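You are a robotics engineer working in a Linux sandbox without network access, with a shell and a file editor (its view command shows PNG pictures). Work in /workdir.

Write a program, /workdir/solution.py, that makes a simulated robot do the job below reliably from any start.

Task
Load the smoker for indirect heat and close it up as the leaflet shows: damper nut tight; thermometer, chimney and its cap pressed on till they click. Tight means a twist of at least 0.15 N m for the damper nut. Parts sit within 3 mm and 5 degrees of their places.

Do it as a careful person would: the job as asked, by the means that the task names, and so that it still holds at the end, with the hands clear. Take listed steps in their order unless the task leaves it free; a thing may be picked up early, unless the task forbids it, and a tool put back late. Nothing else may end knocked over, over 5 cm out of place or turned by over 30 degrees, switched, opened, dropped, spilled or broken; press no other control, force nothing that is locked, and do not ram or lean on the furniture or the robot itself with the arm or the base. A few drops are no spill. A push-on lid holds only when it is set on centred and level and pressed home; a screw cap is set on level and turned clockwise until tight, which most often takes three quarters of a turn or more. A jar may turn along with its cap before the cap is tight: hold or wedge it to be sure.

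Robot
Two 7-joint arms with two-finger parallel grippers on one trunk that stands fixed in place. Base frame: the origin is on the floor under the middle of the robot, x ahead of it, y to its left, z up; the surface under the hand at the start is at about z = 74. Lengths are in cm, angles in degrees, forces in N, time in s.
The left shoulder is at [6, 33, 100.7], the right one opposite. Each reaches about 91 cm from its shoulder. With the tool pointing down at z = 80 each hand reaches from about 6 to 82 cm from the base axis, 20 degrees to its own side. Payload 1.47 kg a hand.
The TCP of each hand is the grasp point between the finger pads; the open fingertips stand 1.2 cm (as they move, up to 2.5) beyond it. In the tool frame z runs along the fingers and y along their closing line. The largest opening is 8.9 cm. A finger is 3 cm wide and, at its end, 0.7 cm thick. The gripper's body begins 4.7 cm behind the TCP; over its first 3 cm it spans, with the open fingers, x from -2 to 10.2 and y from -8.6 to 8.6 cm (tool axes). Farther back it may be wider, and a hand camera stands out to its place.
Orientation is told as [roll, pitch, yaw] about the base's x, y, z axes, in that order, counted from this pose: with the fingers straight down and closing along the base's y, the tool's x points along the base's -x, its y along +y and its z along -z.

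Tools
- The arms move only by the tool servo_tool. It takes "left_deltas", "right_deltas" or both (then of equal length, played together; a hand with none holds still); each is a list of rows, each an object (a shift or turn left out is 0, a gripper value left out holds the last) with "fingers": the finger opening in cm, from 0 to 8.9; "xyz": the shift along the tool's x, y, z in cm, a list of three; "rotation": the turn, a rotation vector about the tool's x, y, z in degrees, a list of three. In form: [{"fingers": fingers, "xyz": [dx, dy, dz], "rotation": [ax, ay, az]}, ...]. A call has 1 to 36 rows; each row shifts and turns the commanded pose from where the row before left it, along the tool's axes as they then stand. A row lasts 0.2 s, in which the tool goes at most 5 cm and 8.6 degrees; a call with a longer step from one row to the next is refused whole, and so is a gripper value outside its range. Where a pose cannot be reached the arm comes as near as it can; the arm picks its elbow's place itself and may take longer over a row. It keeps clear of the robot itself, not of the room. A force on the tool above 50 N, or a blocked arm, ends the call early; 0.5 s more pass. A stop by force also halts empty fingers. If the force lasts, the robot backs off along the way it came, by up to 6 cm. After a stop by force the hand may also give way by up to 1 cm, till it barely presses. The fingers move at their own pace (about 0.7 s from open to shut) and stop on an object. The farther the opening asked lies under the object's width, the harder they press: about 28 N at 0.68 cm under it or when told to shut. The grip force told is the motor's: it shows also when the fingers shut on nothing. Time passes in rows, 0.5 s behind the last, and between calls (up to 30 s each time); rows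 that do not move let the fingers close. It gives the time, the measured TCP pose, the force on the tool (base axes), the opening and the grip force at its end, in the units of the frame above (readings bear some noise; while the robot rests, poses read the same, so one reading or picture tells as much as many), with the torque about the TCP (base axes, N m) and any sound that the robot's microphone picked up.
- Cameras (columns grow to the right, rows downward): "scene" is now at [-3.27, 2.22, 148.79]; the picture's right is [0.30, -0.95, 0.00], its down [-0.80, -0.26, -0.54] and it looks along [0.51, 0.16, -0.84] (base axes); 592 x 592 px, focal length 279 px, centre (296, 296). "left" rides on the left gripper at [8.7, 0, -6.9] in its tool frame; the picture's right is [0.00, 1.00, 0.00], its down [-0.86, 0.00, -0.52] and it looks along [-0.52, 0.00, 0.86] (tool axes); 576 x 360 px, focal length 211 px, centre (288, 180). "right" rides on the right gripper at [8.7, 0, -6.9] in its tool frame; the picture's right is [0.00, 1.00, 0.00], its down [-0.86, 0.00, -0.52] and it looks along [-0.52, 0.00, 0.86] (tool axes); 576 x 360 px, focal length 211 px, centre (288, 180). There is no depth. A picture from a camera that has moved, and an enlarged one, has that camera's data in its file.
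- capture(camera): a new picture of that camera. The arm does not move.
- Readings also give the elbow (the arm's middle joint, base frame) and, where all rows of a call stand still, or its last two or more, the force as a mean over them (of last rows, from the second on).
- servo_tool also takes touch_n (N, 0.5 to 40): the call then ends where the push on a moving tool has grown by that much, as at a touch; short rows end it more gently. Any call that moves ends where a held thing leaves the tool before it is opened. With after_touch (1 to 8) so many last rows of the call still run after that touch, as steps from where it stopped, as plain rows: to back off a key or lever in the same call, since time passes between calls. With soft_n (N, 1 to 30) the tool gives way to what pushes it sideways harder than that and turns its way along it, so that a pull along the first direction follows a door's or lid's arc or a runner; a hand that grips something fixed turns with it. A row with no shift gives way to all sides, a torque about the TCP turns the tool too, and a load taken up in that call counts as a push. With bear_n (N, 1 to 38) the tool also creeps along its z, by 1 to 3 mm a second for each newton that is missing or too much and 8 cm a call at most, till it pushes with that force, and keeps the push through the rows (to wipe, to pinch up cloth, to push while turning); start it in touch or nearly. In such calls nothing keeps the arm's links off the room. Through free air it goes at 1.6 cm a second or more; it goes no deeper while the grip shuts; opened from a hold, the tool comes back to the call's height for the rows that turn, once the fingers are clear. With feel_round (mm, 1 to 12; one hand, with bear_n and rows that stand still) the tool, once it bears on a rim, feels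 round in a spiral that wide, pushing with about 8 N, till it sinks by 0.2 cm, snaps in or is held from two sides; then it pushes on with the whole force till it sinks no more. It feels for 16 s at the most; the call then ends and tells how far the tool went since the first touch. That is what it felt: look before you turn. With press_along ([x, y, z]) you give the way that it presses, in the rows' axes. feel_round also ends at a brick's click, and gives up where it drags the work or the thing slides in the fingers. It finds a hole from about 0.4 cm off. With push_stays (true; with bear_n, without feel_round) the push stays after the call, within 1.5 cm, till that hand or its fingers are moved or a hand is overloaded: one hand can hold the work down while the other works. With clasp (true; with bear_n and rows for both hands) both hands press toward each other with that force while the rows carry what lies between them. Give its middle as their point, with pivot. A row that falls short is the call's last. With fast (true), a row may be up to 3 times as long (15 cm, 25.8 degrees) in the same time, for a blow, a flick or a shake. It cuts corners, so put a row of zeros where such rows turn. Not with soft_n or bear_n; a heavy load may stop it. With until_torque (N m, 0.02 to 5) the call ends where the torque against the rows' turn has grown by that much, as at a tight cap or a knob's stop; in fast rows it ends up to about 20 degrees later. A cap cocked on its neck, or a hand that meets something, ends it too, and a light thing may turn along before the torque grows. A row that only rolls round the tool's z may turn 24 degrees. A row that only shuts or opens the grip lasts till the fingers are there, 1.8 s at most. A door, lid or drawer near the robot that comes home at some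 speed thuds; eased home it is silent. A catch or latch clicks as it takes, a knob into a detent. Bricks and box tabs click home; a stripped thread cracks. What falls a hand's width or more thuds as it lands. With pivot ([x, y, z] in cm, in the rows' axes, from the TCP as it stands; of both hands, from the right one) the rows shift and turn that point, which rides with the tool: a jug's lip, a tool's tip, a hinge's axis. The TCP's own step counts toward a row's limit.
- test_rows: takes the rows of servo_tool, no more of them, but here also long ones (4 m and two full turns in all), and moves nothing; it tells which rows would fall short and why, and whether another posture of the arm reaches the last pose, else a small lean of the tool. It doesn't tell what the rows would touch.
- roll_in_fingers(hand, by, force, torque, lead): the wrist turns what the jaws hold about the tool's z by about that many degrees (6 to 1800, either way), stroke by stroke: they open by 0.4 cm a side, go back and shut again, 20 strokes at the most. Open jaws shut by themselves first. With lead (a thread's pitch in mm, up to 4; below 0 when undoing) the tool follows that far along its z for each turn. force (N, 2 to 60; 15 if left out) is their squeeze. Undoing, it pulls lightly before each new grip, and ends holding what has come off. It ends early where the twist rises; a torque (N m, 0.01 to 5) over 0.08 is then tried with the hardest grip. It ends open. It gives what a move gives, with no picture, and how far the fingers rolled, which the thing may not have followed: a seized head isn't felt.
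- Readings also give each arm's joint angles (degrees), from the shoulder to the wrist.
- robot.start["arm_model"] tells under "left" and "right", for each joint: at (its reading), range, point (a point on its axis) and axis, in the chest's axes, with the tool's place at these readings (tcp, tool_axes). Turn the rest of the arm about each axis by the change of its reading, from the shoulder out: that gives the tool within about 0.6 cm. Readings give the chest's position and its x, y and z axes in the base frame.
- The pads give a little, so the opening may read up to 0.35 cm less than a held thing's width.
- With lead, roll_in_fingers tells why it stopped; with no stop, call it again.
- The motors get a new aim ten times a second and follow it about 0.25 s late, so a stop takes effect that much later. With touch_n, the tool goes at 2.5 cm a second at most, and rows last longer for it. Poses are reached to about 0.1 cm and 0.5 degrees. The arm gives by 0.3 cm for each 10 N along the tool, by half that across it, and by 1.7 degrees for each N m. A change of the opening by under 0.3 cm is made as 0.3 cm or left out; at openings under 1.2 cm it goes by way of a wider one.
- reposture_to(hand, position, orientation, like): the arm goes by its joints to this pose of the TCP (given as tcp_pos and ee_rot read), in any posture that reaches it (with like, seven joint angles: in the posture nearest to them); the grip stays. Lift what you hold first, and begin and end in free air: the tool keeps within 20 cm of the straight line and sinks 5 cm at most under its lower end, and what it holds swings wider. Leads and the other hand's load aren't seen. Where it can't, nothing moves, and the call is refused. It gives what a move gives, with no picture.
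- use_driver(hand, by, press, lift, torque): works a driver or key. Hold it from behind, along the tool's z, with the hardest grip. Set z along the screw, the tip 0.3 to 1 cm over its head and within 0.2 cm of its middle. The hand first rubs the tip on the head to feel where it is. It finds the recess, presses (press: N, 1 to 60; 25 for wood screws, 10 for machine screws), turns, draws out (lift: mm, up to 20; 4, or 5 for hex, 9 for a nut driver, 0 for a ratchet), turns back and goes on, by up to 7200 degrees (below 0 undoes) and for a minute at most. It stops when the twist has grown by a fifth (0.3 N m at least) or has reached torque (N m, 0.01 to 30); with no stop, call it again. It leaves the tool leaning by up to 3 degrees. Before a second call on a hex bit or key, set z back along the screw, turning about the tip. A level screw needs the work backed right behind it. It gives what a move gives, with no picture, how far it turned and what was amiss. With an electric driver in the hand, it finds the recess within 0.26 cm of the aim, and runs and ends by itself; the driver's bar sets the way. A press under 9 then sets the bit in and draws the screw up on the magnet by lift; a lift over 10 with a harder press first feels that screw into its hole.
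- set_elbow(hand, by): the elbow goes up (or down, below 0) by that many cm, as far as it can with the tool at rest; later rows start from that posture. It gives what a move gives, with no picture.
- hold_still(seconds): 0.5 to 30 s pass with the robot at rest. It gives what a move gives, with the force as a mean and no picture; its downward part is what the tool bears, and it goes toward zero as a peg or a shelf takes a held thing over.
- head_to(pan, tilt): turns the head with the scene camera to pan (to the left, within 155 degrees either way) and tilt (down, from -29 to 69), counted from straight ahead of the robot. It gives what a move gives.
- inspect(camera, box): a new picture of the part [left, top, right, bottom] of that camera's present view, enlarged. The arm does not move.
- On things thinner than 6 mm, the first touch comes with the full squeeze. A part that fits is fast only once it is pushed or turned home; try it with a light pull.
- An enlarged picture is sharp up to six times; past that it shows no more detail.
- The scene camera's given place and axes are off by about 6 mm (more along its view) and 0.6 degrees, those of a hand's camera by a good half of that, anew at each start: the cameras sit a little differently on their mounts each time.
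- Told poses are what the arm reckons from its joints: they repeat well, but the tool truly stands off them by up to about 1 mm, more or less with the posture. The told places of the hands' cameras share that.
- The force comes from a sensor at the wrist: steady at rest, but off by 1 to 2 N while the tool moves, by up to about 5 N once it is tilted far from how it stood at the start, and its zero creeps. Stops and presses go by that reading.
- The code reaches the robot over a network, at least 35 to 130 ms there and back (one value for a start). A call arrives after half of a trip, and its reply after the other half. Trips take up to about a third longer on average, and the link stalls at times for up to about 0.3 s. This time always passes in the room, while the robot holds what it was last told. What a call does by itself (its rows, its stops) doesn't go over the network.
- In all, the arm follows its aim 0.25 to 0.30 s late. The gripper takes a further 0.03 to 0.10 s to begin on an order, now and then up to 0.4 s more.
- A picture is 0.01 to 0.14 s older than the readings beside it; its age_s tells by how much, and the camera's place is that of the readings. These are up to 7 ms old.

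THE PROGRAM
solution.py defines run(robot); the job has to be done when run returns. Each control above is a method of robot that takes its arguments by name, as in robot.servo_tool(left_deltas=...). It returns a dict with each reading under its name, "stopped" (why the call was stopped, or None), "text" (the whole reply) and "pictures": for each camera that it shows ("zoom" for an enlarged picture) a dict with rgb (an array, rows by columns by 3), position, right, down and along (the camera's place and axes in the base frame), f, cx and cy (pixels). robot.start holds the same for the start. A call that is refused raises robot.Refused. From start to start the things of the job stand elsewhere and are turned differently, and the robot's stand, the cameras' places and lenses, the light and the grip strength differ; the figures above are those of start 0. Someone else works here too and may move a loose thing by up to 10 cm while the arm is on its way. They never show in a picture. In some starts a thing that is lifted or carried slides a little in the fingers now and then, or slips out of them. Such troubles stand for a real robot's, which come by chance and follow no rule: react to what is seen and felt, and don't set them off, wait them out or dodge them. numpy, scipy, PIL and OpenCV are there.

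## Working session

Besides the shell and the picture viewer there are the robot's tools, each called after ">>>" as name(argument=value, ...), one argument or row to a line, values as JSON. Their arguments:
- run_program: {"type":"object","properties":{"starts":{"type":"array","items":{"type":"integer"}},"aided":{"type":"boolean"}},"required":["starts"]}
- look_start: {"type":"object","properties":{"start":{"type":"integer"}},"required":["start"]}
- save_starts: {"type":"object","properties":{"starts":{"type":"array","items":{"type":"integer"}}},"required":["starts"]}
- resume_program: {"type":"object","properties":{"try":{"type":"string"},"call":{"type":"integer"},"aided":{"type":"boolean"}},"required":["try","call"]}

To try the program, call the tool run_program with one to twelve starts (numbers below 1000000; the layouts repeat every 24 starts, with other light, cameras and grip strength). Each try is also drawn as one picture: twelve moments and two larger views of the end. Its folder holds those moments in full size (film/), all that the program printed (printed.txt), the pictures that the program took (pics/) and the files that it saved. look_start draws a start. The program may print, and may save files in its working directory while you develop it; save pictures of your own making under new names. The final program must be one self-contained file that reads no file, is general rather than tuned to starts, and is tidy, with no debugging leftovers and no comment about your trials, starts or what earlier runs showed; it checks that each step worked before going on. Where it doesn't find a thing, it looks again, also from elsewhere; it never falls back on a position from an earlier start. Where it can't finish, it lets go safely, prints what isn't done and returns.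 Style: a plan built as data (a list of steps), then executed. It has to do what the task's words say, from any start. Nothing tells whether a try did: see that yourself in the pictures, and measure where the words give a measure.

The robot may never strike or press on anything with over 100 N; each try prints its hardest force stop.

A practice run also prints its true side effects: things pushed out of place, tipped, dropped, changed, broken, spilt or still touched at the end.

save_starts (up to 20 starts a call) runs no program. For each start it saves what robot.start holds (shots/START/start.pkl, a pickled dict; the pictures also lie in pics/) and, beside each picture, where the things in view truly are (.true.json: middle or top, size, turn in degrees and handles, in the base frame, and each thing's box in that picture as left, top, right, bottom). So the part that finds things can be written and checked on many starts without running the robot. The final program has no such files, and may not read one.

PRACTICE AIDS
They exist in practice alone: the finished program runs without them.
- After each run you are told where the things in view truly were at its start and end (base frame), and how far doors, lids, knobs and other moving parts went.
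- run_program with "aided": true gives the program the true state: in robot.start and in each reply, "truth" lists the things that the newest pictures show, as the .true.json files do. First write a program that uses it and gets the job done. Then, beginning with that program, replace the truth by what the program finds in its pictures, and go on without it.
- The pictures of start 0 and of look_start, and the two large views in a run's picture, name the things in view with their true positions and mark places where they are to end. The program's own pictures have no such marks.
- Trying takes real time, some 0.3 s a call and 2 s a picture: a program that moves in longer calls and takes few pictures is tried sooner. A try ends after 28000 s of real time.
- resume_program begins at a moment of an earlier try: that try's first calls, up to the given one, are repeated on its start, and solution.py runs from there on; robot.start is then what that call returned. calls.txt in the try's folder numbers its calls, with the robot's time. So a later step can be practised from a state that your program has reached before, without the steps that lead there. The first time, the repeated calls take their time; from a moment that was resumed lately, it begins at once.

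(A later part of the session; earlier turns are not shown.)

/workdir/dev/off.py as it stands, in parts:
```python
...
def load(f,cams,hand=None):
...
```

```bash
cd /workdir; for s in 24 26 29 33; do echo "#### $s"; grep -E "^==|TRUE|off its place|^[a-z].*: |Error|END|SLID|GONE|Traceback" runs/018_start$s/log.txt | grep -v "^   c" | cut -c1-170; done
```

```text
#### 24
== step 0 charcoal basket call 32 t 40.5 real 96
charcoal basket: 1.7 mm and 0.0 degrees off its place
  TRUE offset charcoal basket [-0.06  0.    0.  ] yaw 0 tilt 0
== step 1 briquette call 70 t 127.1 real 167
briquette: the briquette left the fingers
== step 1 briquette call 100 t 165.5 real 208
briquette: 0.8 mm and 0.1 degrees off its place
  TRUE offset briquette [-0.08 -0.1  -0.  ] yaw 0 tilt 0
== step 2 briquette call 132 t 208.9 real 252
briquette: 1.3 mm and 0.6 degrees off its place
  TRUE offset briquette [-0.02  0.   -0.  ] yaw 0 tilt 0
== step 3 briquette call 164 t 251.9 real 286
briquette: 1.1 mm and 0.2 degrees off its place
  TRUE offset briquette [-0.08 -0.23 -0.  ] yaw -1 tilt 0
== step 4 briquette call 200 t 303.3 real 330
  refit v58,56,57 chimney pipe GONE s0.28 n5 at[38.3  23.2  75.95] yaw -2.0 tilt 90.0 d[0. 0. 0.]
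briquette: the briquette left the fingers
== step 4 briquette call 231 t 344.1 real 362
briquette: the briquette left the fingers
== step 4 briquette call 259 t 380.1 real 395
briquette: 5.7 mm and 7.8 degrees off its place
  TRUE offset briquette [ 0.12 -0.17  0.5 ] yaw 13 tilt 131
briquette: the briquette is off its place
== step 4 briquette call 290 t 421.8 real 435
  refit v76 briquette GONE s0.00 n4 at[55.79 17.15 79.11] yaw 90.8 tilt 7.8 d[0. 0. 0.] | truth d[-0.01 -0.45 -0.09] yaw -167.0 tilt 131
  refit v77,78,79 chimney pipe GONE s0.23 n3 at[56.89 33.49 82.15] yaw -3.7 tilt 90.0 d[0. 0. 0.]
briquette: the briquette is not where it was
Traceback (most recent call last):
END calls 306 t 444.6 real 457
#### 26
== step 0 charcoal basket call 32 t 39.1 real 93
charcoal basket: 3.7 mm and 0.6 degrees off its place
  TRUE offset charcoal basket [-0.08  0.1   0.  ] yaw 0 tilt 0
== step 1 briquette call 72 t 125.4 real 162
briquette: 1.6 mm and 0.4 degrees off its place
  TRUE offset briquette [-0.09  0.06 -0.  ] yaw 0 tilt 0
== step 2 briquette call 104 t 165.0 real 206
  load v40 briquette at[-0.54 -0.01  2.27] s0.42 SLID d[-0.5  -0.01  0.01] r[0.  9.4 0.3] | true[-0.09 -0.01  2.21] tilt 1 (est 10)
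briquette: 2.9 mm and 1.9 degrees off its place
  TRUE offset briquette [-0.12  0.03 -0.  ] yaw 1 tilt 0
== step 3 briquette call 145 t 212.0 real 255
briquette: 2.4 mm and 4.2 degrees off its place
  TRUE offset briquette [ 0.25  0.05 -0.  ] yaw 1 tilt 0
== step 4 briquette call 186 t 257.4 real 293
briquette: 1.2 mm and 0.7 degrees off its place
  TRUE offset briquette [ 0.18 -0.   -0.  ] yaw 1 tilt 0
== step 5 briquette call 224 t 299.1 real 330
briquette: 0.6 mm and 1.1 degrees off its place
  TRUE offset briquette [ 0.12 -0.08 -0.  ] yaw -2 tilt 0
== step 6 briquette call 257 t 334.6 real 362
  load v70 briquette at[ 0.04 -0.01  2.65] s0.62 SLID d[ 0.04 -0.01  0.03] r[-0.2  0.7  0.2] | true[ 0.03 -0.03  2.61] tilt 2 (est 1)
briquette: 1.4 mm and 0.3 degrees off its place
  TRUE offset briquette [ 0.25 -0.13 -0.  ] yaw 0 tilt 0
== step 7 hickory stick call 292 t 373.1 real 399
hickory stick: 3.1 mm and 2.0 degrees off its place
  TRUE offset hickory stick [ 0.23 -0.33 -0.  ] yaw 0 tilt 0
== step 8 hickory stick call 329 t 412.7 real 440
  load v85 hickory stick at[ 3.64 -0.06  3.17] s0.47 SLID d[ 0.05 -0.06  0.42] r[-0.4 -0.5 -0.1] | true[3.55 0.18 2.8 ] tilt 7 (est 24)
hickory stick: 4.0 mm and 3.2 degrees off its place
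  TRUE offset hickory stick [ 0.59 -0.03 -0.  ] yaw -2 tilt 0
hickory stick: the hickory stick is off its place
== step 8 hickory stick call 369 t 456.9 real 492
  load v94 hickory stick at[-3.57  0.02  2.74] s0.48 SLID d[-0.05  0.02 -0.18] r[-0.5  0.5 -0.2] | true[-3.63 -0.    2.83] tilt 2 (est 2)
hickory stick: 1.4 mm and 0.4 degrees off its place
  TRUE offset hickory stick [ 0.28  0.05 -0.  ] yaw 1 tilt 0
== step 9 drip pan call 400 t 488.1 real 522
drip pan: 1.9 mm and 0.7 degrees off its place
  TRUE offset drip pan [0.04 0.16 0.  ] yaw 1 tilt 0
== step 10 heat baffle call 445 t 556.7 real 587
heat baffle: 0.4 mm and 0.3 degrees off its place
  TRUE offset heat baffle [-0.06 -0.03 -0.  ] yaw 1 tilt 0
== step 11 grease cup call 482 t 604.0 real 661
grease cup: 1.8 mm and 0.1 degrees off its place
== step 12 cooking grate call 526 t 670.6 real 726
cooking grate: 1.6 mm and 0.4 degrees off its place
  TRUE offset cooking grate [ 0.04 -0.02  0.  ] yaw 1 tilt 0
== step 13 brisket call 565 t 716.2 real 767
brisket: 0.2 mm and 0.5 degrees off its place
  TRUE offset brisket [-0.06  0.05  0.03] yaw 1 tilt 0
== step 14 lid call 600 t 754.3 real 803
lid: the lid does not go down
== step 14 lid call 726 t 891.2 real 953
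lid: the lid does not go down
== step 14 lid call 851 t 1025.0 real 1130
lid: the lid does not go down
== step 14 lid call 985 t 1166.5 real 1299
lid: 4.1 mm and 0.5 degrees off its place
  TRUE offset lid [0.03 0.08 0.  ] yaw 1 tilt 0
lid: the lid is off its place
Traceback (most recent call last):
END calls 1099 t 1283.2 real 1400
#### 29
== step 0 charcoal basket call 32 t 41.2 real 101
charcoal basket: 2.5 mm and 0.7 degrees off its place
  TRUE offset charcoal basket [-0.06  0.    0.  ] yaw 0 tilt 0
== step 1 briquette call 77 t 133.8 real 179
  refit v29 briquette GONE s0.20 n6 at[29.63 19.38 75.4 ] yaw 81.5 tilt 0.0 d[0. 0. 0.] | truth d[-1.17 -2.82  0.  ] yaw -98.0 tilt 0
briquette: the briquette is not where it was
== step 1 briquette call 96 t 158.8 real 207
  load v36 briquette at[0.05 0.03 2.34] s0.61 SLID d[-0.06  0.03 -0.02] r[ 0.   0.2 -0.1] | true[-0.01  0.04  2.33] tilt 0 (est 1)
briquette: the briquette left the fingers
== step 1 briquette call 129 t 201.9 real 251
briquette: the briquette does not go down
== step 1 briquette call 253 t 347.5 real 390
briquette: the briquette does not go down
Traceback (most recent call last):
END calls 382 t 490.3 real 546
#### 33
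== step 0 charcoal basket call 32 t 41.7 real 92
charcoal basket: 1.6 mm and 0.3 degrees off its place
  TRUE offset charcoal basket [-0.06  0.    0.  ] yaw 0 tilt 0
== step 1 briquette call 70 t 125.9 real 161
  load v30 briquette at[-0.03 -0.    2.23] s0.64 SLID d[-0.02 -0.   -0.06] r[-0. -1.  0.] | true[-0.05  0.03  2.27] tilt 0 (est 1)
briquette: 1.0 mm and 0.1 degrees off its place
  TRUE offset briquette [-0.08  0.   -0.  ] yaw 0 tilt 0
== step 2 briquette call 101 t 165.1 real 208
briquette: the briquette left the fingers
== step 2 briquette call 130 t 202.3 real 243
briquette: 0.8 mm and 0.4 degrees off its place
  TRUE offset briquette [-0.12  0.   -0.  ] yaw 0 tilt 0
== step 3 briquette call 164 t 248.2 real 280
briquette: 0.5 mm and 0.0 degrees off its place
  TRUE offset briquette [-0.08 -0.03 -0.  ] yaw 1 tilt 0
== step 4 briquette call 199 t 291.6 real 318
briquette: 1.2 mm and 0.0 degrees off its place
  TRUE offset briquette [ 0.02 -0.17 -0.  ] yaw 1 tilt 0
== step 5 briquette call 230 t 331.2 real 351
briquette: 0.6 mm and 0.3 degrees off its place
  TRUE offset briquette [-0.12  0.07 -0.  ] yaw 0 tilt 0
== step 6 briquette call 262 t 370.1 real 389
== step 6 briquette call 288 t 412.1 real 425
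briquette: 1.3 mm and 1.7 degrees off its place
  TRUE offset briquette [ 0.08  0.13 -0.  ] yaw 2 tilt 0
== step 7 hickory stick call 321 t 459.1 real 469
hickory stick: 1.1 mm and 0.1 degrees off its place
  TRUE offset hickory stick [ 0.02 -0.1  -0.  ] yaw 0 tilt 0
== step 8 hickory stick call 350 t 495.5 real 509
hickory stick: 1.3 mm and 0.8 degrees off its place
  TRUE offset hickory stick [-0.02  0.2  -0.  ] yaw 1 tilt 0
== step 9 drip pan call 384 t 538.0 real 548
drip pan: 1.2 mm and 0.2 degrees off its place
  TRUE offset drip pan [ 0.04 -0.1   0.  ] yaw 0 tilt 0
== step 10 heat baffle call 423 t 598.1 real 616
heat baffle: 0.6 mm and 0.3 degrees off its place
  TRUE offset heat baffle [-0.06 -0.1  -0.  ] yaw 0 tilt 0
== step 11 grease cup call 468 t 666.2 real 703
grease cup: 1.4 mm and 0.0 degrees off its place
== step 12 cooking grate call 511 t 729.1 real 759
cooking grate: 1.1 mm and 0.1 degrees off its place
  TRUE offset cooking grate [-0.16  0.1   0.  ] yaw 0 tilt 0
== step 13 brisket call 550 t 787.2 real 808
brisket: 1.5 mm and 0.3 degrees off its place
  TRUE offset brisket [-0.16  0.1   0.03] yaw 0 tilt 0
== step 14 lid call 582 t 829.2 real 846
lid: 0.7 mm and 0.1 degrees off its place
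  TRUE offset lid [-0.06 -0.1   0.  ] yaw 0 tilt 0
== step 15 vent damper call 626 t 889.5 real 898
vent damper: 0.9 mm and 0.2 degrees off its place
  TRUE offset vent damper [-0.1  0.1 -0. ] yaw 0 tilt 0
END calls 674 t 957.0 real 975
```

```bash
cd /workdir && cat dev/lg.sh; awk '/^== step 1 /{f=1} /^== step 2 /{f=0} f' runs/018_start24/log.txt | cut -c1-210 | head -70
```

```text
# usage: lg.sh RUN FROM TO [width]  (steps by index), hides tiny align moves
d=$(ls -d /workdir/runs/$1* | tail -1)
awk -v a="$2" -v b="$3" 'BEGIN{on=(a<0)} /^== step/{on=($3>=a && $3<=b)} on' $d/log.txt | sed 's/\["[a-z]* joints allow[^"]*"\]*//; s/ J\[.*\] e[0-9]*//; s/row \([0-9]*\) ([a-z]* hand): /row\1 /' | grep -v '^   c[0-9]* [0-9]*s [lr] 2  p.*g[0-9.]* *$' | sed "s/ T\[[^]]*\]//; s/{'touch_n': \([0-9.]*\)}/t\1/; s/^   c\([0-9]*\) [0-9]*s/c\1/; s/  */ /g; s/\[ /[/g; s/ \]/]/g; s/-0\.0\([],]\)/0\1/g" | cut -c1-${4:-170}
== step 1 briquette call 70 t 127.1 real 167
  choose 0.8s briquette [68.2  41.42 75.4 ] yaw -4 tilt 0 sup 0.93 left cost 0.42 open 6.1 drop 0.00 tilts 0/0 tip[0.  0.  1.3] to [50.64 17.52 77.3 ]
   c74 133s l 17  p[68.27,41.43,84.65] r[0.3,-0.1,85.7] F[0.4,0.1,0.3] T[-0.02,0.05,0.02] w6.04 g0.0 J[-2,38,-8,84,6,59,-105] e121  
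  refit v26 briquette s0.83 n6 at[68.2  41.43 75.4 ] yaw -4.6 tilt 0.0 d[0. 0. 0.] | truth d[ 0.   -0.07  0.  ] yaw -95.0 tilt 0
   c76 134s l 2  p[68.25,41.41,84.64] r[0.3,-0.1,85.7] F[0.3,0.1,0.1] T[-0.01,0.03,0.02] w6.04 g0.0 J[-2,38,-8,84,6,59,-105] e121  
   c77 135s l 2  p[68.15,41.37,84.64] r[0.3,-0.1,85.7] F[0.1,-0.1,-0.3] T[0.01,0.01,0.01] w6.04 g0.1 J[-2,38,-8,84,6,59,-105] e121  
   c78 136s l 2  p[68.18,41.51,84.66] r[0.2,-0.1,85.7] F[0.1,0.4,0.1] T[-0.06,0.01,0.02] w6.04 g0.0 J[-2,38,-8,84,6,59,-105] e121  
   c79 140s l 12 {'touch_n': 4} p[68.19,41.33,80.21] r[0.0,0.1,85.2] F[0.0,0.0,-0.2] T[-0.01,0.0,0.01] w6.04 g0.0 J[-1,41,-9,86,7,53,-107] e119  
  refit v27 briquette s0.80 n6 at[68.21 41.43 75.4 ] yaw -4.6 tilt 0.0 d[0.   0.01 0.  ] | truth d[ 0.01 -0.07  0.  ] yaw -95.0 tilt 0
   c81 141s l 2  p[68.13,41.46,80.21] r[0.0,0.1,85.2] F[-0.1,0.1,-0.2] T[-0.01,-0.01,0.01] w6.04 g0.0 J[-1,41,-9,86,7,53,-107] e119  
   c82 142s l 2  p[68.26,41.49,80.2] r[0.0,0.1,85.2] F[0.1,0.3,0.3] T[-0.05,0.01,0.01] w6.04 g0.0 J[-1,42,-9,86,7,53,-107] e119  
   c83 143s l 2  p[68.29,41.39,80.22] r[0.0,0.1,85.2] F[0.1,0.1,0.2] T[-0.02,0.01,0.02] w6.04 g0.0 J[-1,42,-9,86,7,53,-107] e119  
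   c84 145s l 7 {'touch_n': 4} p[68.18,41.46,77.72] r[0.0,0.1,85.2] F[0.3,-0.3,0.3] T[0.04,0.05,0.02] w6.04 g0.0 J[-2,44,-8,87,7,50,-107] e118  
   c85 147s l 2  p[68.16,41.44,77.71] r[0.0,0.1,85.2] F[-0.1,-0.4,0.1] T[0.06,0.0,0.02] w4.24 g11.0 J[-2,44,-8,87,7,50,-107] e118  
   c87 148s l 3  p[68.13,41.43,78.67] r[0.0,0.1,85.2] F[-0.1,-0.2,-0.6] T[0.02,-0.03,0.0] w4.24 g10.9 J[-1,43,-8,87,7,51,-107] e119  
   c88 150s l 3  p[68.17,41.44,81.74] r[0.0,0.1,85.2] F[0.1,-0.4,0.0] T[0.06,0.01,0.02] w3.84 g0.1 J[-2,40,-8,86,6,55,-106] e120 row 3 (left hand): the held thing left the tool; the commanded pose is now the me
   c89 151s l 2  p[68.18,41.42,81.73] r[0.0,0.1,85.2] F[0.0,-0.3,0.0] T[0.05,-0.01,0.02] w4.36 g0.1 J[-2,40,-8,86,6,55,-106] e120  
   c90 152s l 4  p[68.18,41.43,83.8] r[0.0,0.1,85.2] F[0.2,0.3,-0.3] T[-0.04,0.02,0.01] w4.36 g0.0 J[-2,38,-8,85,6,57,-106] e120  
   c91 154s l 4  p[68.2,41.5,89.79] r[0.0,0.1,85.2] F[0.2,0.2,-0.2] T[-0.04,0.03,0.02] w4.36 g0.1 J[-2,35,-8,81,5,65,-106] e122  
   c93 156s l 7  p[66.58,32.64,92.6] r[-0.1,-10.5,79.8] F[-0.1,-0.5,0.3] T[0.06,-0.03,0.01] w8.88 g0.1 J[11,27,-9,88,-7,64,-94] e124  
   c96 160s l 15  p[68.9,41.16,95.07] r[-0.3,15.9,160.3] F[0.6,-0.2,-0.6] T[0.01,0.04,0.03] w8.88 g0.2 J[6,24,-19,94,20,51,-41] e126  
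   c99 166s l 22  p[65.43,46.19,94.11] r[0.1,1.2,-60.2] F[0.1,0.1,-0.1] T[-0.02,0.0,0.01] w8.88 g0.0 J[20,36,-44,82,24,73,94] e122  
  refit v31,29,30 lid s0.77 n6 at[52.25 44.79 79.15] yaw -93.4 tilt 0.0 d[-0.01 -0.01 -0.  ] | truth d[-0.05 -0.01 -0.05] yaw -94.0 tilt 0
  search 1 least 0.55 0.3s: briquette [68.54 40.78 75.4 ] yaw 84 tilt 0 sup 0.91
briquette: the briquette left the fingers
== step 1 briquette call 100 t 165.5 real 208
  choose 0.7s briquette [68.54 40.78 75.4 ] yaw 84 tilt 0 sup 0.91 left cost 0.42 open 6.1 drop 0.00 tilts 0/0 tip[0.  0.  1.3] to [50.64 17.52 77.3 ]
   c104 174s l 32  p[68.58,40.71,84.75] r[-0.1,0.2,83.5] F[0.2,-0.1,-0.5] T[0.02,0.03,0.01] w6.08 g0.0 J[-6,38,-1,83,1,59,-104] e121  
  refit v32 briquette s0.83 n4 at[68.54 40.78 75.4 ] yaw 83.7 tilt 0.0 d[-0.  0. -0.] | truth d[ 0.04 -0.02 -0.  ] yaw -96.0 tilt 0
   c106 176s l 2  p[68.56,40.8,84.79] r[-0.1,0.2,83.5] F[0.1,0.0,-0.4] T[-0.01,0.02,0.01] w6.08 g0.1 J[-6,38,-1,83,1,59,-104] e121  
   c107 177s l 2  p[68.57,40.79,84.79] r[-0.1,0.2,83.5] F[0.3,0.2,-0.3] T[-0.04,0.04,0.01] w6.08 g0.1 J[-6,38,-1,83,1,59,-104] e121  
   c108 178s l 2  p[68.43,40.76,84.68] r[-0.1,0.2,83.5] F[0.2,0.0,-0.2] T[0.01,0.03,0.01] w6.08 g0.0 J[-6,38,-1,84,1,58,-104] e121  
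   c109 181s l 12 {'touch_n': 4} p[68.58,40.75,80.22] r[-0.1,0.2,83.5] F[0.0,0.0,0.3] T[0.0,0.0,0.02] w6.08 g0.1 J[-5,42,-3,85,2,53,-105] e119  
  refit v33 briquette s0.80 n5 at[68.53 40.79 75.4 ] yaw 83.6 tilt 0.0 d[-0.01  0.01  0.  ] | truth d[ 0.03 -0.01 -0.  ] yaw -96.0 tilt 0
   c111 182s l 2  p[68.58,40.75,80.23] r[-0.1,0.2,83.5] F[0.2,0.0,0.2] T[0.0,0.03,0.02] w6.08 g0.2 J[-5,42,-3,85,2,53,-105] e119  
   c112 183s l 2  p[68.46,40.81,80.24] r[-0.1,0.2,83.5] F[0.5,0.3,0.1] T[-0.05,0.07,0.03] w6.08 g0.0 J[-5,41,-3,86,2,53,-105] e119  
   c113 184s l 2  p[68.59,40.73,80.23] r[-0.1,0.2,83.5] F[0.4,-0.2,0.0] T[0.03,0.05,0.02] w6.08 g0.0 J[-5,42,-3,85,2,53,-105] e119  
   c114 186s l 7 {'touch_n': 4} p[68.47,40.81,77.74] r[0.2,-0.3,84.0] F[0.2,-0.1,0.0] T[0.02,0.03,0.03] w6.08 g0.1 J[-5,44,-3,86,2,51,-104] e118  
   c115 187s l 2  p[68.56,40.83,77.66] r[0.2,-0.3,84.0] F[-0.1,0.1,-0.1] T[-0.02,-0.01,0.03] w6.08 g0.0 J[-5,44,-3,86,2,51,-104] e118  
   c116 188s l 2  p[68.58,40.73,77.66] r[0.2,-0.3,84.0] F[0.1,0.5,-0.1] T[-0.08,0.02,0.03] w6.08 g0.1 J[-5,44,-3,86,2,51,-104] e118  
   c117 189s l 2  p[68.45,40.8,77.72] r[0.2,-0.3,84.0] F[-0.1,0.2,-0.2] T[-0.03,-0.01,0.02] w6.08 g0.2 J[-5,44,-3,86,2,51,-104] e118  
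   c118 190s l 2  p[68.45,40.8,77.73] r[0.2,-0.3,84.0] F[0.2,0.1,0.1] T[0.0,0.02,0.02] w4.24 g10.7 J[-5,44,-3,86,2,51,-104] e118  
   c120 192s l 3  p[68.52,40.81,78.78] r[0.1,-0.3,84.0] F[0.0,0.2,-0.4] T[-0.03,-0.02,0.02] w4.24 g11.2 J[-5,43,-3,86,2,52,-104] e119  
   c121 193s l 3  p[68.5,40.85,81.72] r[0.2,-0.3,84.0] F[0.2,0.1,-0.6] T[-0.01,0.02,0.03] w4.24 g10.9 J[-5,40,-3,85,2,55,-104] e120  
  load v35 briquette at[0.03 0.   2.33] s0.94  | true[ 0.02 -0.01  2.32] tilt 0 (est 0)
   c124 197s l 17  p[50.54,17.54,87.88] r[0.0,-0.2,89.9] F[0.3,0.1,-0.6] T[-0.02,0.04,0.03] w4.24 g10.8 J[13,7,6,124,-1,49,-70] e129  
  load v36 briquette at[0.03 0.   2.33] s0.94  | true[ 0.02 -0.05  2.36] tilt 0 (est 0)
  refit v36 firebox s0.86 n5 at[50.49 10.64 81.44] yaw -90.0 tilt 0.0 d[ 0.   -0.01 -0.  ] | truth d[-0.01  0.04  0.09] yaw -90.0 tilt 0
  refit v36 charcoal basket s0.89 n1 at[50.52 20.15 79.86] yaw 90.0 tilt 0.0 d[-0.12  0.02  0.  ] | truth d[ 0.02 -0.05 -0.04] yaw -90.0 tilt 0
   c126 201s l 13 {'touch_n': 3} p[50.55,17.53,82.91] r[0.0,0.3,89.9] F[0.2,0.2,-0.4] T[-0.03,0.03,0.02] w4.24 g9.9 J[13,12,6,127,-2,41,-70] e128  
  load v37 briquette at[0.03 0.   2.33] s0.83  | true[ 0.03 -0.04  2.29] tilt 1 (est 0)
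  refit v37 charcoal basket s0.90 n1 at[50.53 20.15 79.86] yaw 90.1 tilt 0.0 d[0.02 0.01 0.  ] | truth d[ 0.03 -0.05 -0.04] yaw -90.0 tilt 0
   c128 205s l 14 {'touch_n': 3} p[50.57,17.53,81.06] r[-0.1,0.3,89.9] F[0.3,-0.2,0.1] T[0.03,0.01,0.01] w4.24 g10.4 J[13,14,6,128,-2,38,-70] e128 row 13 (left hand): TOUCH 
   c129 206s l 2  p[50.53,17.56,81.05] r[0.0,0.0,90.2] F[0.2,-0.2,-0.3] T[0.03,0.01,0.02] w4.8 g0.0 J[13,14,6,128,-2,38,-69] e128  
   c130 207s l 4  p[50.55,17.56,83.04] r[0.0,0.0,90.2] F[0.2,0.1,-0.2] T[-0.01,0.03,0.02] w4.8 g0.0 J[13,12,6,127,-2,41,-69] e128  
   c131 209s l 4  p[50.49,17.53,89.05] r[0.0,0.0,90.2] F[0.5,0.0,0.0] T[0.01,0.06,0.03] w4.8 g0.1 J[13,6,6,124,-1,51,-70] e129  
  refit v38 briquette s0.78 n1 at[50.54 17.45 78.7 ] yaw 90.0 tilt 0.0 d[ 0.01 -0.08  0.  ] | truth d[-0.06 -0.05 -0.  ] yaw -90.0 tilt 0
briquette: 0.8 mm and 0.1 degrees off its place
  TRUE offset briquette [-0.08 -0.1  -0.  ] yaw 0 tilt 0
```

```bash
cd /workdir && for d in runs/017_start* runs/018_start*; do echo "## $d picks: $(grep -c '  choose' $d/log.txt)"; grep -B3 "held thing left" $d/log.txt | grep -E "^   c|^--" | sed 's/ J\[.*\] e[0-9]*//; s/ T\[[^]]*\]//' | cut -c1-150; done; grep -n "briquette" /tmp/src_old/20_models.py | head; grep -n -A1 "^BRIQUETTE" /tmp/src_old/20_models.py
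```

```text
## runs/017_start24 picks: 15
## runs/017_start26 picks: 15
## runs/017_start29 picks: 23
   c111 179s l 2  p[29.64,19.36,77.67] r[-0.1,0.3,81.3] F[0.1,0.1,0.2] w4.23 g13.6  
   c113 180s l 3  p[29.69,19.47,78.68] r[-0.1,0.3,81.4] F[-0.1,0.3,-0.4] w4.23 g13.8  
   c114 182s l 3  p[29.67,19.42,81.69] r[-0.1,0.3,81.3] F[0.4,0.5,0.5] w3.68 g0.1 row 3 (left hand): the held thing left the tool; the commanded pose 
--
   c173 258s l 3  p[28.76,36.52,78.8] r[-18.1,-0.4,-81.2] F[-0.1,-0.1,-0.3] w4.09 g7.5  
   c174 259s l 3  p[28.73,36.48,81.86] r[-18.1,-0.4,-81.2] F[0.1,0.2,-0.4] w4.09 g7.1  
   c177 262s l 18  p[44.18,28.13,91.67] r[-12.3,0.4,-138.1] F[-0.5,0.2,0.7] w3.77 g0.1 row 11 (left hand): the held thing left the tool; the commanded
--
   c318 455s r 3  p[28.27,22.12,79.07] r[-0.1,0.2,-178.3] F[0.1,0.2,-0.5] w4.23 g13.5  
   c319 456s r 3  p[28.27,22.08,82.05] r[-0.1,0.2,-178.3] F[0.0,0.2,-0.2] w4.23 g13.8  
   c322 458s r 13  p[35.38,20.35,91.35] r[0.0,-0.1,-179.0] F[-0.3,0.2,0.2] w3.68 g0.1 row 7 (right hand): the held thing left the tool; the commanded 
## runs/017_start33 picks: 26
## runs/018_start24 picks: 9
   c84 145s l 7 {'touch_n': 4} p[68.18,41.46,77.72] r[0.0,0.1,85.2] F[0.3,-0.3,0.3] w6.04 g0.0  
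   c85 147s l 2  p[68.16,41.44,77.71] r[0.0,0.1,85.2] F[-0.1,-0.4,0.1] w4.24 g11.0  
   c87 148s l 3  p[68.13,41.43,78.67] r[0.0,0.1,85.2] F[-0.1,-0.2,-0.6] w4.24 g10.9  
   c88 150s l 3  p[68.17,41.44,81.74] r[0.0,0.1,85.2] F[0.1,-0.4,0.0] w3.84 g0.1 row 3 (left hand): the held thing left the tool; the commanded pose i
--
   c215 327s l 2  p[29.26,33.72,77.98] r[0.3,0.1,-165.1] F[0.2,0.5,-0.3] w6.08 g0.3  
   c216 328s l 2  p[29.17,33.69,78.07] r[0.3,0.1,-165.1] F[0.2,0.5,-0.1] w6.08 g0.1  
   c217 329s l 2  p[29.19,33.69,78.14] r[0.3,0.1,-165.1] F[-0.3,0.4,2.4] w4.2 g9.8  
   c219 330s l 3  p[29.2,33.73,79.0] r[0.3,0.1,-165.1] F[0.1,0.3,-0.3] w3.76 g0.0 row 3 (left hand): the held thing left the tool; the commanded pose 
--
   c243 362s l 3  p[29.17,33.67,78.92] r[0.1,0.3,-166.7] F[0.9,0.2,-0.4] w4.24 g10.9  
   c244 364s l 3  p[29.19,33.66,82.0] r[0.1,0.2,-166.6] F[0.1,0.0,-0.4] w4.24 g10.6  
   c247 367s l 18  p[45.58,23.72,91.61] r[-0.4,0.0,-174.6] F[0.4,0.2,0.0] w3.84 g0.1 row 12 (left hand): the held thing left the tool; the commanded p
## runs/018_start26 picks: 19
## runs/018_start29 picks: 5
   c113 182s l 3  p[34.74,35.99,78.75] r[0.1,-0.3,-168.7] F[0.3,0.1,0.0] w4.23 g13.7  
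   c114 183s l 3  p[34.7,36.01,81.71] r[0.1,-0.3,-168.7] F[-0.1,0.1,0.0] w4.23 g13.4  
   c117 187s l 15  p[50.62,22.77,90.27] r[-0.3,0.2,-90.3] F[0.0,-0.1,0.2] w3.68 g0.0 row 15 (left hand): the held thing left the tool; the commanded p
--
   c367 471s l 24 {'touch_n': 3} p[50.64,23.38,84.07] r[0.5,-0.3,90.2] F[-0.3,-0.1,0.5] w4.23 g13.9 row 7 (left hand): TOUCH 
   c368 472s l 2  p[50.56,23.39,84.6] r[0.6,-0.3,90.2] F[0.0,0.2,-0.5] w4.23 g13.6  
   c370 474s l 5  p[50.55,23.38,89.28] r[0.5,-0.3,90.2] F[0.1,0.1,-0.1] w3.68 g0.1 row 5 (left hand): the held thing left the tool; the commanded pose
## runs/018_start33 picks: 19
   c114 184s l 2  p[35.54,29.14,77.97] r[0.1,0.0,-94.7] F[-0.5,-0.4,0.6] w6.08 g0.1  
   c115 185s l 2  p[35.44,29.1,77.95] r[0.1,0.0,-94.7] F[-0.3,-0.5,0.6] w6.08 g0.0  
   c116 187s l 2  p[35.48,29.08,78.19] r[0.2,0.0,-94.7] F[0.1,0.0,3.7] w4.15 g10.1  
   c118 188s l 3  p[35.45,29.1,79.0] r[0.2,0.0,-94.7] F[-0.2,-0.2,0.4] w3.72 g0.0 row 3 (left hand): the held thing left the tool; the commanded pose 
104:    "briquette": Shape([lump(2.12, 2.12, 1.4, 0.69, 0.47)]),
136:BRIQUETTE = Kind("briquette", SHAPES["briquette"], (-1.0, 0, 0.06), fold=4, may_drop=2,
136:BRIQUETTE = Kind("briquette", SHAPES["briquette"], (-1.0, 0, 0.06), fold=4, may_drop=2,
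137-                 holds=[Hold([(0, 0, 1.4)], 4.28, 0.45, (0.4, 0.1, -0.2), LEANS, steps(-18, 18, 6), squares=False)])
```

```bash
cd /workdir && for d in runs/017_start24 runs/017_start29 runs/018_start24 runs/018_start29 runs/018_start33; do echo "## $d"; grep -E "  choose.*briq|held thing left" $d/log.txt | sed 's/.*held thing left.*/      LOST/; s/  choose [0-9.]*s briquette //; s/yaw.*sup [0-9.]* //' | cut -c1-150; done
```

```text
## runs/017_start24
[36.27 35.77 75.4 ] left cost 0.69 open 6.1 drop 0.10 tilts 0/0 tip[0.  0.  1.3] to [50.62 17.58 77.3 ]
[68.06 41.28 75.4 ] left cost 1.49 open 6.1 drop 0.12 tilts 0/0 tip[0.  0.  1.3] to [50.56 22.88 77.3 ]
[26.37 27.44 75.4 ] right cost 2.10 open 6.1 drop 0.40 tilts 0/0 tip[0.  0.  1.6] to [45.4 17.4 77.3]
[29.07 33.86 75.4 ] left cost 3.61 open 6.1 drop 0.40 tilts 0/0 tip[0.  0.  1.6] to [55.78 17.64 77.3 ]
[36.48 18.45 75.4 ] right cost 12.07 open 5.5 drop 1.83 tilts 27/27 tip[-0.07  0.06  1.58] to [45.72 22.72 77.3 ]
[36.66 28.16 75.4 ] left cost 11.13 open 6.1 drop 1.71 tilts 21/21 tip[-0.06  0.03  1.59] to [55.73 22.76 77.3 ]
## runs/017_start29
[34.62 35.94 75.4 ] left cost 1.20 open 6.1 drop 0.14 tilts 0/0 tip[0.  0.  1.6] to [50.62 22.95 77.3 ]
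[29.54 19.34 75.4 ] left cost 0.84 open 6.1 drop 0.10 tilts 0/0 tip[0.  0.  1.3] to [50.58 17.89 77.3 ]
      LOST
[29.83 28.86 75.4 ] left cost 1.67 open 6.1 drop 0.10 tilts 0/0 tip[0.  0.  1.3] to [50.7  17.88 77.3 ]
[27.99 36.45 75.4 ] left cost 7.94 open 6.1 drop 1.16 tilts 18/18 tip[ 0.06 -0.    1.59] to [55.69 22.82 77.3 ]
      LOST
[37.16 29.42 75.4 ] left cost 9.08 open 6.1 drop 1.16 tilts 18/18 tip[-0.06  0.    1.59] to [55.63 22.89 77.3 ]
[65.48  2.74 75.4 ] None
[65.48  2.74 75.4 ] None
[65.48  2.74 75.4 ] None
[65.48  2.74 75.4 ] None
[31.04 19.43 75.4 ] right cost 4.93 open 6.1 drop 0.96 tilts 12/12 tip[ 0.02 -0.03  1.6 ] to [55.61 17.74 77.3 ]
[65.48  2.74 75.4 ] None
[65.48  2.74 75.4 ] right cost 7.16 open 5.0 drop 0.00 tilts 31/31 tip[ 0.02 -0.1   1.57] to [28.6 22.1 74. ]
[28.42 22.09 75.4 ] right cost 1.83 open 6.1 drop 0.40 tilts 0/0 tip[0.  0.  1.6] to [45.45 17.66 77.3 ]
      LOST
[26.69 27.92 75.4 ] right cost 1.94 open 6.1 drop 0.40 tilts 0/0 tip[0.  0.  1.6] to [45.47 17.63 77.3 ]
## runs/018_start24
[68.2  41.42 75.4 ] left cost 0.42 open 6.1 drop 0.00 tilts 0/0 tip[0.  0.  1.3] to [50.64 17.52 77.3 ]
      LOST
[68.54 40.78 75.4 ] left cost 0.42 open 6.1 drop 0.00 tilts 0/0 tip[0.  0.  1.3] to [50.64 17.52 77.3 ]
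[36.39 35.62 75.4 ] left cost 0.95 open 6.1 drop 0.00 tilts 0/0 tip[0.  0.  1.3] to [50.53 22.77 77.3 ]
[26.51 27.3  75.4 ] right cost 1.65 open 6.1 drop 0.22 tilts 0/0 tip[0.  0.  1.6] to [45.5 17.5 77.3]
[29.21 33.71 75.4 ] left cost 2.62 open 6.1 drop 0.22 tilts 0/0 tip[0.  0.  1.6] to [55.65 17.53 77.3 ]
      LOST
[29.22 33.65 75.4 ] left cost 2.61 open 6.1 drop 0.22 tilts 0/0 tip[0.  0.  1.6] to [55.65 17.52 77.3 ]
      LOST
[29.13 16.94 75.4 ] left cost 1.58 open 6.1 drop 0.22 tilts 0/0 tip[0.  0.  1.6] to [55.64 17.52 77.3 ]
[55.8  17.15 79.11] left cost 4.23 open 5.0 drop 0.36 tilts 2/6 tip[ 0.02 -0.    1.6 ] to [55.72 17.53 77.3 ]
## runs/018_start29
[29.62 19.38 75.4 ] left cost 1.17 open 6.1 drop 0.03 tilts 0/1 tip[0.  0.  1.3] to [50.72 22.97 77.32]
[34.69 35.98 75.4 ] left cost 1.26 open 6.1 drop 0.03 tilts 0/1 tip[0.  0.  1.3] to [50.72 22.96 77.32]
      LOST
[30.79 22.24 75.4 ] left cost 2.01 open 5.5 drop 0.00 tilts 0/1 tip[0.  0.  1.6] to [50.72 22.97 77.32]
[30.87 22.22 75.4 ] left cost 2.00 open 5.5 drop 0.00 tilts 0/1 tip[0.  0.  1.6] to [50.52 22.97 77.32]
      LOST
## runs/018_start33
[35.22 22.04 75.4 ] left cost 0.48 open 6.1 drop 0.00 tilts 0/0 tip[0.  0.  1.3] to [55.71 17.54 77.3 ]
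[35.49 29.08 75.4 ] left cost 1.09 open 6.1 drop 0.11 tilts 0/0 tip[0.  0.  1.6] to [55.49 22.77 77.3 ]
      LOST
[35.49 29.06 75.4 ] left cost 1.09 open 6.1 drop 0.11 tilts 0/0 tip[0.  0.  1.6] to [55.53 22.79 77.3 ]
[42.15 35.56 75.4 ] left cost 1.35 open 6.1 drop 0.22 tilts 0/0 tip[0.  0.  1.6] to [50.48 17.52 77.3 ]
[35.89 35.66 75.4 ] left cost 1.36 open 6.1 drop 0.22 tilts 0/0 tip[0.  0.  1.6] to [60.65 17.57 77.3 ]
[42.05 29.02 75.4 ] left cost 11.84 open 6.1 drop 2.42 tilts 21/21 tip[0.03 0.06 1.59] to [50.64 22.76 77.3 ]
[42.01 20.02 75.4 ] None
[42.01 20.02 75.4 ] right cost 2.72 open 5.0 drop 0.00 tilts 10/10 tip[-0.03  0.    1.6 ] to [35.53 26.19 74.  ]
[35.52 26.22 75.4 ] left cost 9.29 open 6.1 drop 1.68 tilts 21/21 tip[-0.03 -0.06  1.59] to [60.58 22.77 77.3 ]
```

```bash
cd /workdir && sh dev/lg.sh 018_start29 1 1 190 | sed -n 30,95p
```

```text
c114 l 3 p[34.7,36.01,81.71] r[0.1,-0.3,-168.7] F[-0.1,0.1,0.0] w4.23 g13.4 
 load v36 briquette at[0.05 0.03 2.34] s0.61 SLID d[-0.06 0.03 -0.02] r[0. 0.2 -0.1] | true[-0.01 0.04 2.33] tilt 0 (est 1)
c117 l 15 p[50.62,22.77,90.27] r[-0.3,0.2,-90.3] F[0.0,-0.1,0.2] w3.68 g0.0 row15 the held thing left the tool; the commanded pose is now the measured one ['heard: thud']
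c119 l 4 p[50.6,22.81,92.3] r[-0.2,0.2,-90.3] F[0.2,-0.3,0.2] w4.21 g0.0 
c120 l 4 p[50.63,22.78,98.31] r[-0.2,0.2,-90.3] F[0.2,0.0,0.2] w4.21 g0.1 
c122 l 6 p[50.79,23.62,94.99] r[0.1,16.0,-100.0] F[0.4,-0.1,0.4] w8.87 g0.0 
c125 l 15 p[59.53,22.85,92.63] r[-0.2,-10.8,180.0] F[0.0,0.0,0.1] w8.87 g0.1 
c128 l 17 p[49.73,17.45,94.17] r[0.3,1.2,80.1] F[-0.1,0.0,0.4] w8.87 g0.1 
 refit v39,38,37 firebox s0.60 n6 at[50.52 10.71 81.44] yaw -90.0 tilt 0.0 d[-0. 0.01 -0.] | truth d[0.02 0.11 0.09] yaw -90.0 tilt 0
 refit v39,37,38 briquette s0.72 n6 at[27.97 36.3 75.4] yaw 7.8 tilt 0.0 d[0.01 -0.03 -0.] | truth d[-0.03 -0. -0.] yaw -81.0 tilt 0
 refit v37,39,38 briquette s0.75 n6 at[30.79 22.24 75.4] yaw 83.0 tilt 0.0 d[-0.02 -0. -0.] | truth d[-0.01 0.04 -0.] yaw -98.0 tilt 0
 refit v37,39,38 briquette s0.76 n6 at[29.78 28.78 75.4] yaw 46.0 tilt 0.0 d[-0.01 -0.01 -0.] | truth d[-0.02 -0.02 -0.] yaw 138.0 tilt 0
 refit v38,39,37 lid s0.74 n6 at[51.65 45.92 79.15] yaw -91.3 tilt 0.0 d[0.01 0.01 -0.] | truth d[0.05 0.02 -0.05] yaw -91.0 tilt 0
 refit v37,39,38 vent damper s0.53 n6 at[73.4 15.64 74.4] yaw 21.1 tilt 0.0 d[-0.02 -0.02 -0.] | truth d[0. 0.04 -0.] yaw 111.0 tilt 0
 search 2 least 0.55 1.0s: 
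 search 2 least 0.43 0.9s: 
 search 2 least 0.33 0.9s: briquette [40.07 24.26 78.3] yaw 3 tilt 0 sup 0.38
briquette: the briquette left the fingers
== step 1 briquette call 129 t 201.9 real 251
 choose 0.7s briquette [30.79 22.24 75.4] yaw 83 tilt 0 sup 0.75 left cost 2.01 open 5.5 drop 0.00 tilts 0/1 tip[0. 0. 1.6] to [50.72 22.97 77.32]
c133 l 12 p[30.75,22.23,84.89] r[0.0,-0.1,82.9] F[0.1,0.1,0.1] w5.48 g0.1 
 refit v40 briquette s0.85 n6 at[30.78 22.15 75.4] yaw 83.9 tilt 0.0 d[-0.01 -0.1 -0.] | truth d[-0.02 -0.05 -0.] yaw -98.0 tilt 0
c138 l 11 t4 p[30.82,22.05,80.54] r[-0.1,0.4,83.9] F[0.0,-0.3,0.6] w5.48 g0.0 
 refit v41 briquette s0.78 n6 at[30.79 22.17 75.4] yaw 83.5 tilt 0.0 d[0.01 0.02 -0.] | truth d[-0.01 -0.03 -0.] yaw -98.0 tilt 0
c141 l 7 t4 p[30.77,22.16,77.95] r[0.1,-0.1,83.9] F[0.0,0.3,0.1] w5.48 g0.0 
c144 l 3 p[30.69,22.18,78.9] r[0.1,-0.1,83.4] F[-0.5,0.0,-0.5] w4.23 g13.2 
c145 l 3 p[30.74,22.17,81.98] r[0.1,-0.1,83.4] F[0.4,-0.2,-0.1] w4.23 g13.6 
 load v43 briquette at[0.01 0. 2.56] s0.80 | true[-0.03 -0.02 2.56] tilt 0 (est 0)
c148 l 14 p[50.78,22.99,88.19] r[0.4,-0.3,90.4] F[-0.3,0.2,0.3] w4.23 g13.6 
 load v44 briquette at[0.01 0. 2.56] s0.72 | true[0.02 0.01 2.45] tilt 0 (est 0)
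 refit v44 firebox s0.58 n6 at[50.52 10.71 81.44] yaw -90.0 tilt 0.0 d[-0. 0. -0.] | truth d[0.02 0.11 0.09] yaw -90.0 tilt 0
 refit v44 charcoal basket s0.85 n3 at[50.56 20.34 79.87] yaw -89.8 tilt 0.6 d[-0.19 -0. 0.] | truth d[0.06 0.14 -0.03] yaw -90.0 tilt 0
c151 l 13 t3 p[50.56,22.95,84.02] r[0.4,-0.3,90.3] F[-0.1,0.2,0.8] w4.23 g13.7 row13 TOUCH 
c152 l 19 t3 p[50.56,22.95,84.02] r[0.4,-0.3,90.3] F[-0.1,0.4,0.6] w4.23 g13.3 row3 TOUCH 
 load v45 briquette at[0.01 0. 2.56] s0.58 | true[-0.06 0.04 2.49] tilt 0 (est 0)
c158 l 23 t3 p[50.66,22.99,84.01] r[0.4,-0.3,90.3] F[-0.1,0.2,0.6] w4.23 g13.7 row6 TOUCH 
 load v46 briquette at[0.01 0. 2.56] s0.68 | true[-0.03 -0. 2.45] tilt 0 (est 0)
c162 l 23 t3 p[50.49,22.92,84.0] r[0.4,-0.3,90.3] F[0.1,0.1,0.9] w4.23 g13.5 row6 TOUCH 
 load v47 briquette at[0.01 0. 2.56] s0.63 | true[-0.06 0.08 2.52] tilt 0 (est 0)
c168 l 23 t3 p[50.62,22.79,83.98] r[0.4,-0.3,90.3] F[0.0,-0.1,0.8] w4.23 g13.8 row6 TOUCH 
 load v48 briquette at[0.01 0. 2.56] s0.70 | true[-0.03 0.07 2.48] tilt 0 (est 0)
c174 l 23 t3 p[50.56,23.15,84.0] r[0.4,-0.3,90.3] F[-0.4,-0.1,0.5] w4.23 g13.6 row6 TOUCH 
 load v49 briquette at[0.01 0. 2.56] s0.69 | true[-0.02 -0. 2.53] tilt 0 (est 1)
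c180 l 23 t3 p[50.91,23.0,84.01] r[0.8,-0.2,90.3] F[-0.2,-0.2,1.3] w4.23 g13.8 row7 TOUCH 
 load v50 briquette at[0.01 0. 2.56] s0.64 | true[0.03 0.07 2.46] tilt 0 (est 1)
c186 l 23 t3 p[50.3,22.94,84.03] r[0.8,-0.2,90.3] F[0.0,0.3,0.5] w4.23 g13.5 row6 TOUCH 
 load v51 briquette at[0.01 0. 2.56] s0.68 | true[-0.06 0.07 2.46] tilt 0 (est 1)
c190 l 23 t3 p[50.77,22.68,84.0] r[0.3,-0.3,89.8] F[-0.4,0.3,0.9] w4.23 g13.9 row6 TOUCH 
 load v52 briquette at[0.01 0. 2.56] s0.66 | true[0.02 0.03 2.52] tilt 0 (est 0)
c196 l 24 t3 p[50.41,22.6,84.01] r[0.3,-0.3,89.8] F[0.4,0.0,0.7] w4.23 g13.5 row7 TOUCH 
 load v53 briquette at[0.01 0. 2.56] s0.64 | true[0.01 0. 2.48] tilt 0 (est 0)
c202 l 24 t3 p[50.77,23.17,84.01] r[0.8,-0.2,90.3] F[-0.1,0.1,0.2] w4.23 g13.6 row6 TOUCH 
 load v54 briquette at[0.01 0. 2.56] s0.64 | true[-0.04 0.08 2.55] tilt 0 (est 1)
c208 l 23 t3 p[50.42,23.16,84.02] r[0.8,-0.2,90.3] F[-0.1,-0.1,0.6] w4.23 g13.2 row6 TOUCH 
 load v55 briquette at[0.01 0. 2.56] s0.76 | true[0.01 -0.01 2.45] tilt 1 (est 1)
c214 l 23 t3 p[50.71,22.88,84.02] r[0.8,-0.2,90.3] F[-0.4,-0.3,0.7] w4.23 g13.2 row6 TOUCH 
 load v56 briquette at[0.01 0. 2.56] s0.72 | true[0.01 0.02 2.51] tilt 0 (est 1)
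c218 l 23 t3 p[50.53,23.02,84.01] r[0.5,-0.2,90.3] F[-0.1,0.0,0.7] w4.23 g13.8 row7 TOUCH 
 load v57 briquette at[0.01 0. 2.56] s0.55 | true[0.02 -0.01 2.49] tilt 0 (est 1)
c224 l 23 t3 p[51.04,22.89,84.01] r[0.5,-0.2,90.3] F[-0.3,0.2,0.3] w4.23 g13.2 row6 TOUCH 
 load v58 briquette at[0.01 0. 2.56] s0.64 | true[0.03 0.04 2.53] tilt 0 (est 1)
c230 l 23 t3 p[50.22,22.87,84.01] r[0.5,-0.2,89.9] F[0.2,0.0,0.6] w4.23 g13.5 row6 TOUCH 
 load v59 briquette at[0.01 0. 2.56] s0.62 | true[-0.02 -0. 2.52] tilt 0 (est 1)
c234 l 23 t3 p[50.56,22.55,84.02] r[0.5,-0.2,89.9] F[0.0,-0.3,0.5] w4.23 g13.4 row6 TOUCH 
 load v60 briquette at[0.01 0. 2.56] s0.71 | true[-0.03 0.08 2.45] tilt 0 (est 1)
c240 l 23 t3 p[50.62,23.32,84.01] r[0.5,-0.2,89.9] F[0.4,0.1,0.5] w4.23 g13.7 row6 TOUCH 
```

```bash
cd /workdir && python - <<'E'
import pickle,numpy as np
np.set_printoptions(precision=2,suppress=True)
st=pickle.load(open('runs/018_start33/state16.pkl','rb'))
for t in st['things']: print(t[0],t[1][:3,3],t[1][:3,2],round(t[2],2),t[3],t[4])
print(st['call'],[c[1] for c in st['cams']])
E
tail -5 runs/018_start33/calls.txt | cut -c1-200; sh dev/lg.sh 018_start33 15 15 190
```

```text
bench [61.49 12.12 74.  ] [0. 0. 1.] 0.54 None True
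firebox [55.56 13.04 74.  ] [-0.  0.  1.] 0.62 None True
fittings board [ 70.62 -22.35  74.  ] [-0. -0.  1.] 0.77 None True
charcoal basket [55.53 20.18 76.9 ] [-0.  0.  1.] 0.63 1 True
briquette [60.42 22.85 77.3 ] [-0.  0.  1.] 0.82 3 True
briquette [50.43 22.76 77.3 ] [-0.  0.  1.] 0.8 3 True
briquette [55.59 22.76 77.3 ] [-0.  0.  1.] 0.71 3 True
briquette [50.52 17.49 77.3 ] [-0.  0.  1.] 0.73 3 True
briquette [60.68 17.63 77.3 ] [-0.  0.  1.] 0.75 3 True
briquette [55.58 17.47 77.3 ] [-0.  0.  1.] 0.73 3 True
hickory stick [55.41 22.88 80.1 ] [-0.  0.  1.] 0.83 3 True
hickory stick [55.65 17.58 80.1 ] [-0.  0.  1.] 0.81 3 True
drip pan [55.47  5.77 76.9 ] [-0.  0.  1.] 0.93 1 True
heat baffle [55.51 13.   76.9 ] [-0.  0.  1.] 0.87 1 True
grease cup [55.56 -3.43 78.25] [-0.  0.  1.] 0.72 1 True
cooking grate [55.61 13.14 83.8 ] [-0.  0.  1.] 0.76 1 True
brisket [55.7   5.92 84.27] [-0.  0.  1.] 0.63 1 True
lid [55.54 12.98 85.5 ] [-0.  0.  1.] 0.78 1 True
vent damper [55.54 20.57 91.7 ] [-0.  0.  1.] 0.69 17 True
damper nut [72.27  9.83 74.  ] [-0.  0.  1.] 0.7 None True
thermometer [72.6  -9.89 74.17] [-0.01  0.75  0.66] 0.62 None True
chimney pipe [70.3  52.07 75.95] [ 0.97 -0.24 -0.  ] 0.62 None True
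chimney cap [ 79.74 -29.44  74.  ] [-0.  0.  1.] 0.75 None True
674 [array([-0.08, -0.12, -0.75,  0.14,  0.41, -0.11]), array([-0.07,  0.18,  0.67, -0.1 , -0.02, -0.07])]
670 952.7 s servo_tool
671 954.0 s servo_tool
672 955.5 s servo_tool
673 957.0 s servo_tool
674 957.1 s inspect
== step 15 vent damper call 626 t 889.5 real 898
c628 l 18 p[75.87,-4.88,86.07] r[0.2,30.9,-179.7] F[-0.7,0.5,1.1] w8.87 g0.0 
c631 l 4 p[75.86,-4.84,86.04] r[0.1,31.4,-179.8] F[-0.7,0.3,1.3] w8.87 g0.0 
c634 l 4 p[75.72,-4.87,85.92] r[0.1,31.4,179.7] F[-0.8,0.4,1.0] w8.87 g0.0 
 freely v[149, 150, 151] 1.5s vent damper [79.59 -4.89 74.4] yaw 68 tilt 0 sup 0.77 | truth d[-0.01 0.01 -0.] yaw -112.0 tilt 0
c637 l 36 p[25.89,51.85,110.34] r[0.0,-0.1,100.3] F[-0.4,-0.3,0.8] w8.87 g0.1 
c638 l 1 p[25.91,51.82,110.35] r[0.0,-0.1,100.3] F[-0.4,-0.3,0.8] w8.87 g0.1 
 choose 0.2s vent damper [79.59 -4.89 74.4] yaw 68 tilt 0 sup 0.77 right cost 8.37 open 5.8 drop 0.00 tilts 30/30 tip[0.18 -0.68 0.98] to [55.5 20.48 91.7]
c642 r 34 p[79.14,-4.77,83.97] r[0.1,-30.1,-7.0] F[0.9,-0.6,-0.4] w5.74 g0.0 
 refit v152 vent damper s0.65 n4 at[79.6 -4.89 74.4] yaw 68.2 tilt 0.0 d[0.01 0. 0.] | truth d[-0. 0.01 0.] yaw -112.0 tilt 0
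c647 r 12 t4 p[79.16,-4.84,79.4] r[0.1,-30.0,-6.5] F[0.8,-0.7,-0.7] w5.74 g0.1 
 refit v153 vent damper s0.72 n5 at[79.61 -4.89 74.4] yaw 68.3 tilt 0.0 d[0.01 -0. 0.] | truth d[0.01 0.01 0.] yaw -112.0 tilt 0
c649 r 7 t4 p[79.24,-4.8,77.03] r[0.0,-29.9,-7.1] F[0.8,-0.5,-0.4] w5.74 g0.1 
c654 r 3 p[79.17,-4.82,77.99] r[0.0,-29.9,-7.0] F[1.0,-0.5,-1.4] w4.99 g17.0 
c655 r 3 p[79.21,-4.8,81.01] r[0.0,-29.9,-7.0] F[0.8,-0.6,-1.1] w4.99 g16.4 
 load v155 vent damper at[0.86 -0. 2.45] s0.75 | true[0.83 0.02 2.41] tilt 0 (est 0)
c658 r 22 p[54.95,20.31,99.47] r[-0.2,-30.1,15.5] F[0.6,-0.3,-1.3] w4.99 g16.1 
 load v156 vent damper at[0.86 -0. 2.45] s0.80 | true[0.87 -0.03 2.43] tilt 0 (est 0)
 refit v156 lid s0.78 n1 at[55.53 12.98 90.65] yaw -89.9 tilt 0.0 d[0. -0.01 -0.] | truth d[0.13 -0.02 -0.05] yaw -90.0 tilt 0
c663 r 6 t3 p[54.97,20.36,97.51] r[-0.3,-30.0,15.5] F[0.8,-0.3,-1.1] w4.99 g16.2 
 load v157 vent damper at[0.86 -0. 2.45] s0.80 | true[0.87 0.04 2.37] tilt 0 (est 0)
 refit v157 lid s0.78 n1 at[55.54 12.98 90.65] yaw -89.9 tilt 0.0 d[0.01 0.01 0.] | truth d[0.14 -0.02 -0.05] yaw -90.0 tilt 0
c668 r 20 t3 p[55.06,20.41,96.66] r[-0.2,-30.0,15.5] F[0.2,-0.7,-0.6] w4.99 g15.9 row7 TOUCH 
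c669 r 5 {'bear_n': 6,'feel_round': 4} p[55.03,20.46,94.6] r[-0.1,-30.1,15.2] F[0.5,-0.6,0.2] w4.99 g16.2 row5 it sank and bears again,or is held from two sides; the commanded pose is now th
c670 r 2 t3 p[55.04,20.46,94.6] r[-0.1,-30.1,15.2] F[0.2,-0.8,2.0] w4.99 g16.1 
c672 r 4 p[55.0,20.41,96.42] r[-0.1,-30.1,15.2] F[0.6,-0.3,-0.8] w5.55 g0.0 
c673 r 4 p[54.96,20.47,102.43] r[-0.1,-30.1,15.2] F[0.5,-0.3,-0.8] w5.55 g0.1 
 refit v158 vent damper s0.69 n1 at[55.54 20.57 92.1] yaw 89.9 tilt 0.0 d[0.02 0.09 -0.] | truth d[0.04 -0.03 -0.] yaw -90.0 tilt 0
vent damper: 0.9 mm and 0.2 degrees off its place
 TRUE offset vent damper [-0.1 0.1 -0.] yaw 0 tilt 0
call 674
END calls 674 t 957.0 real 975
```

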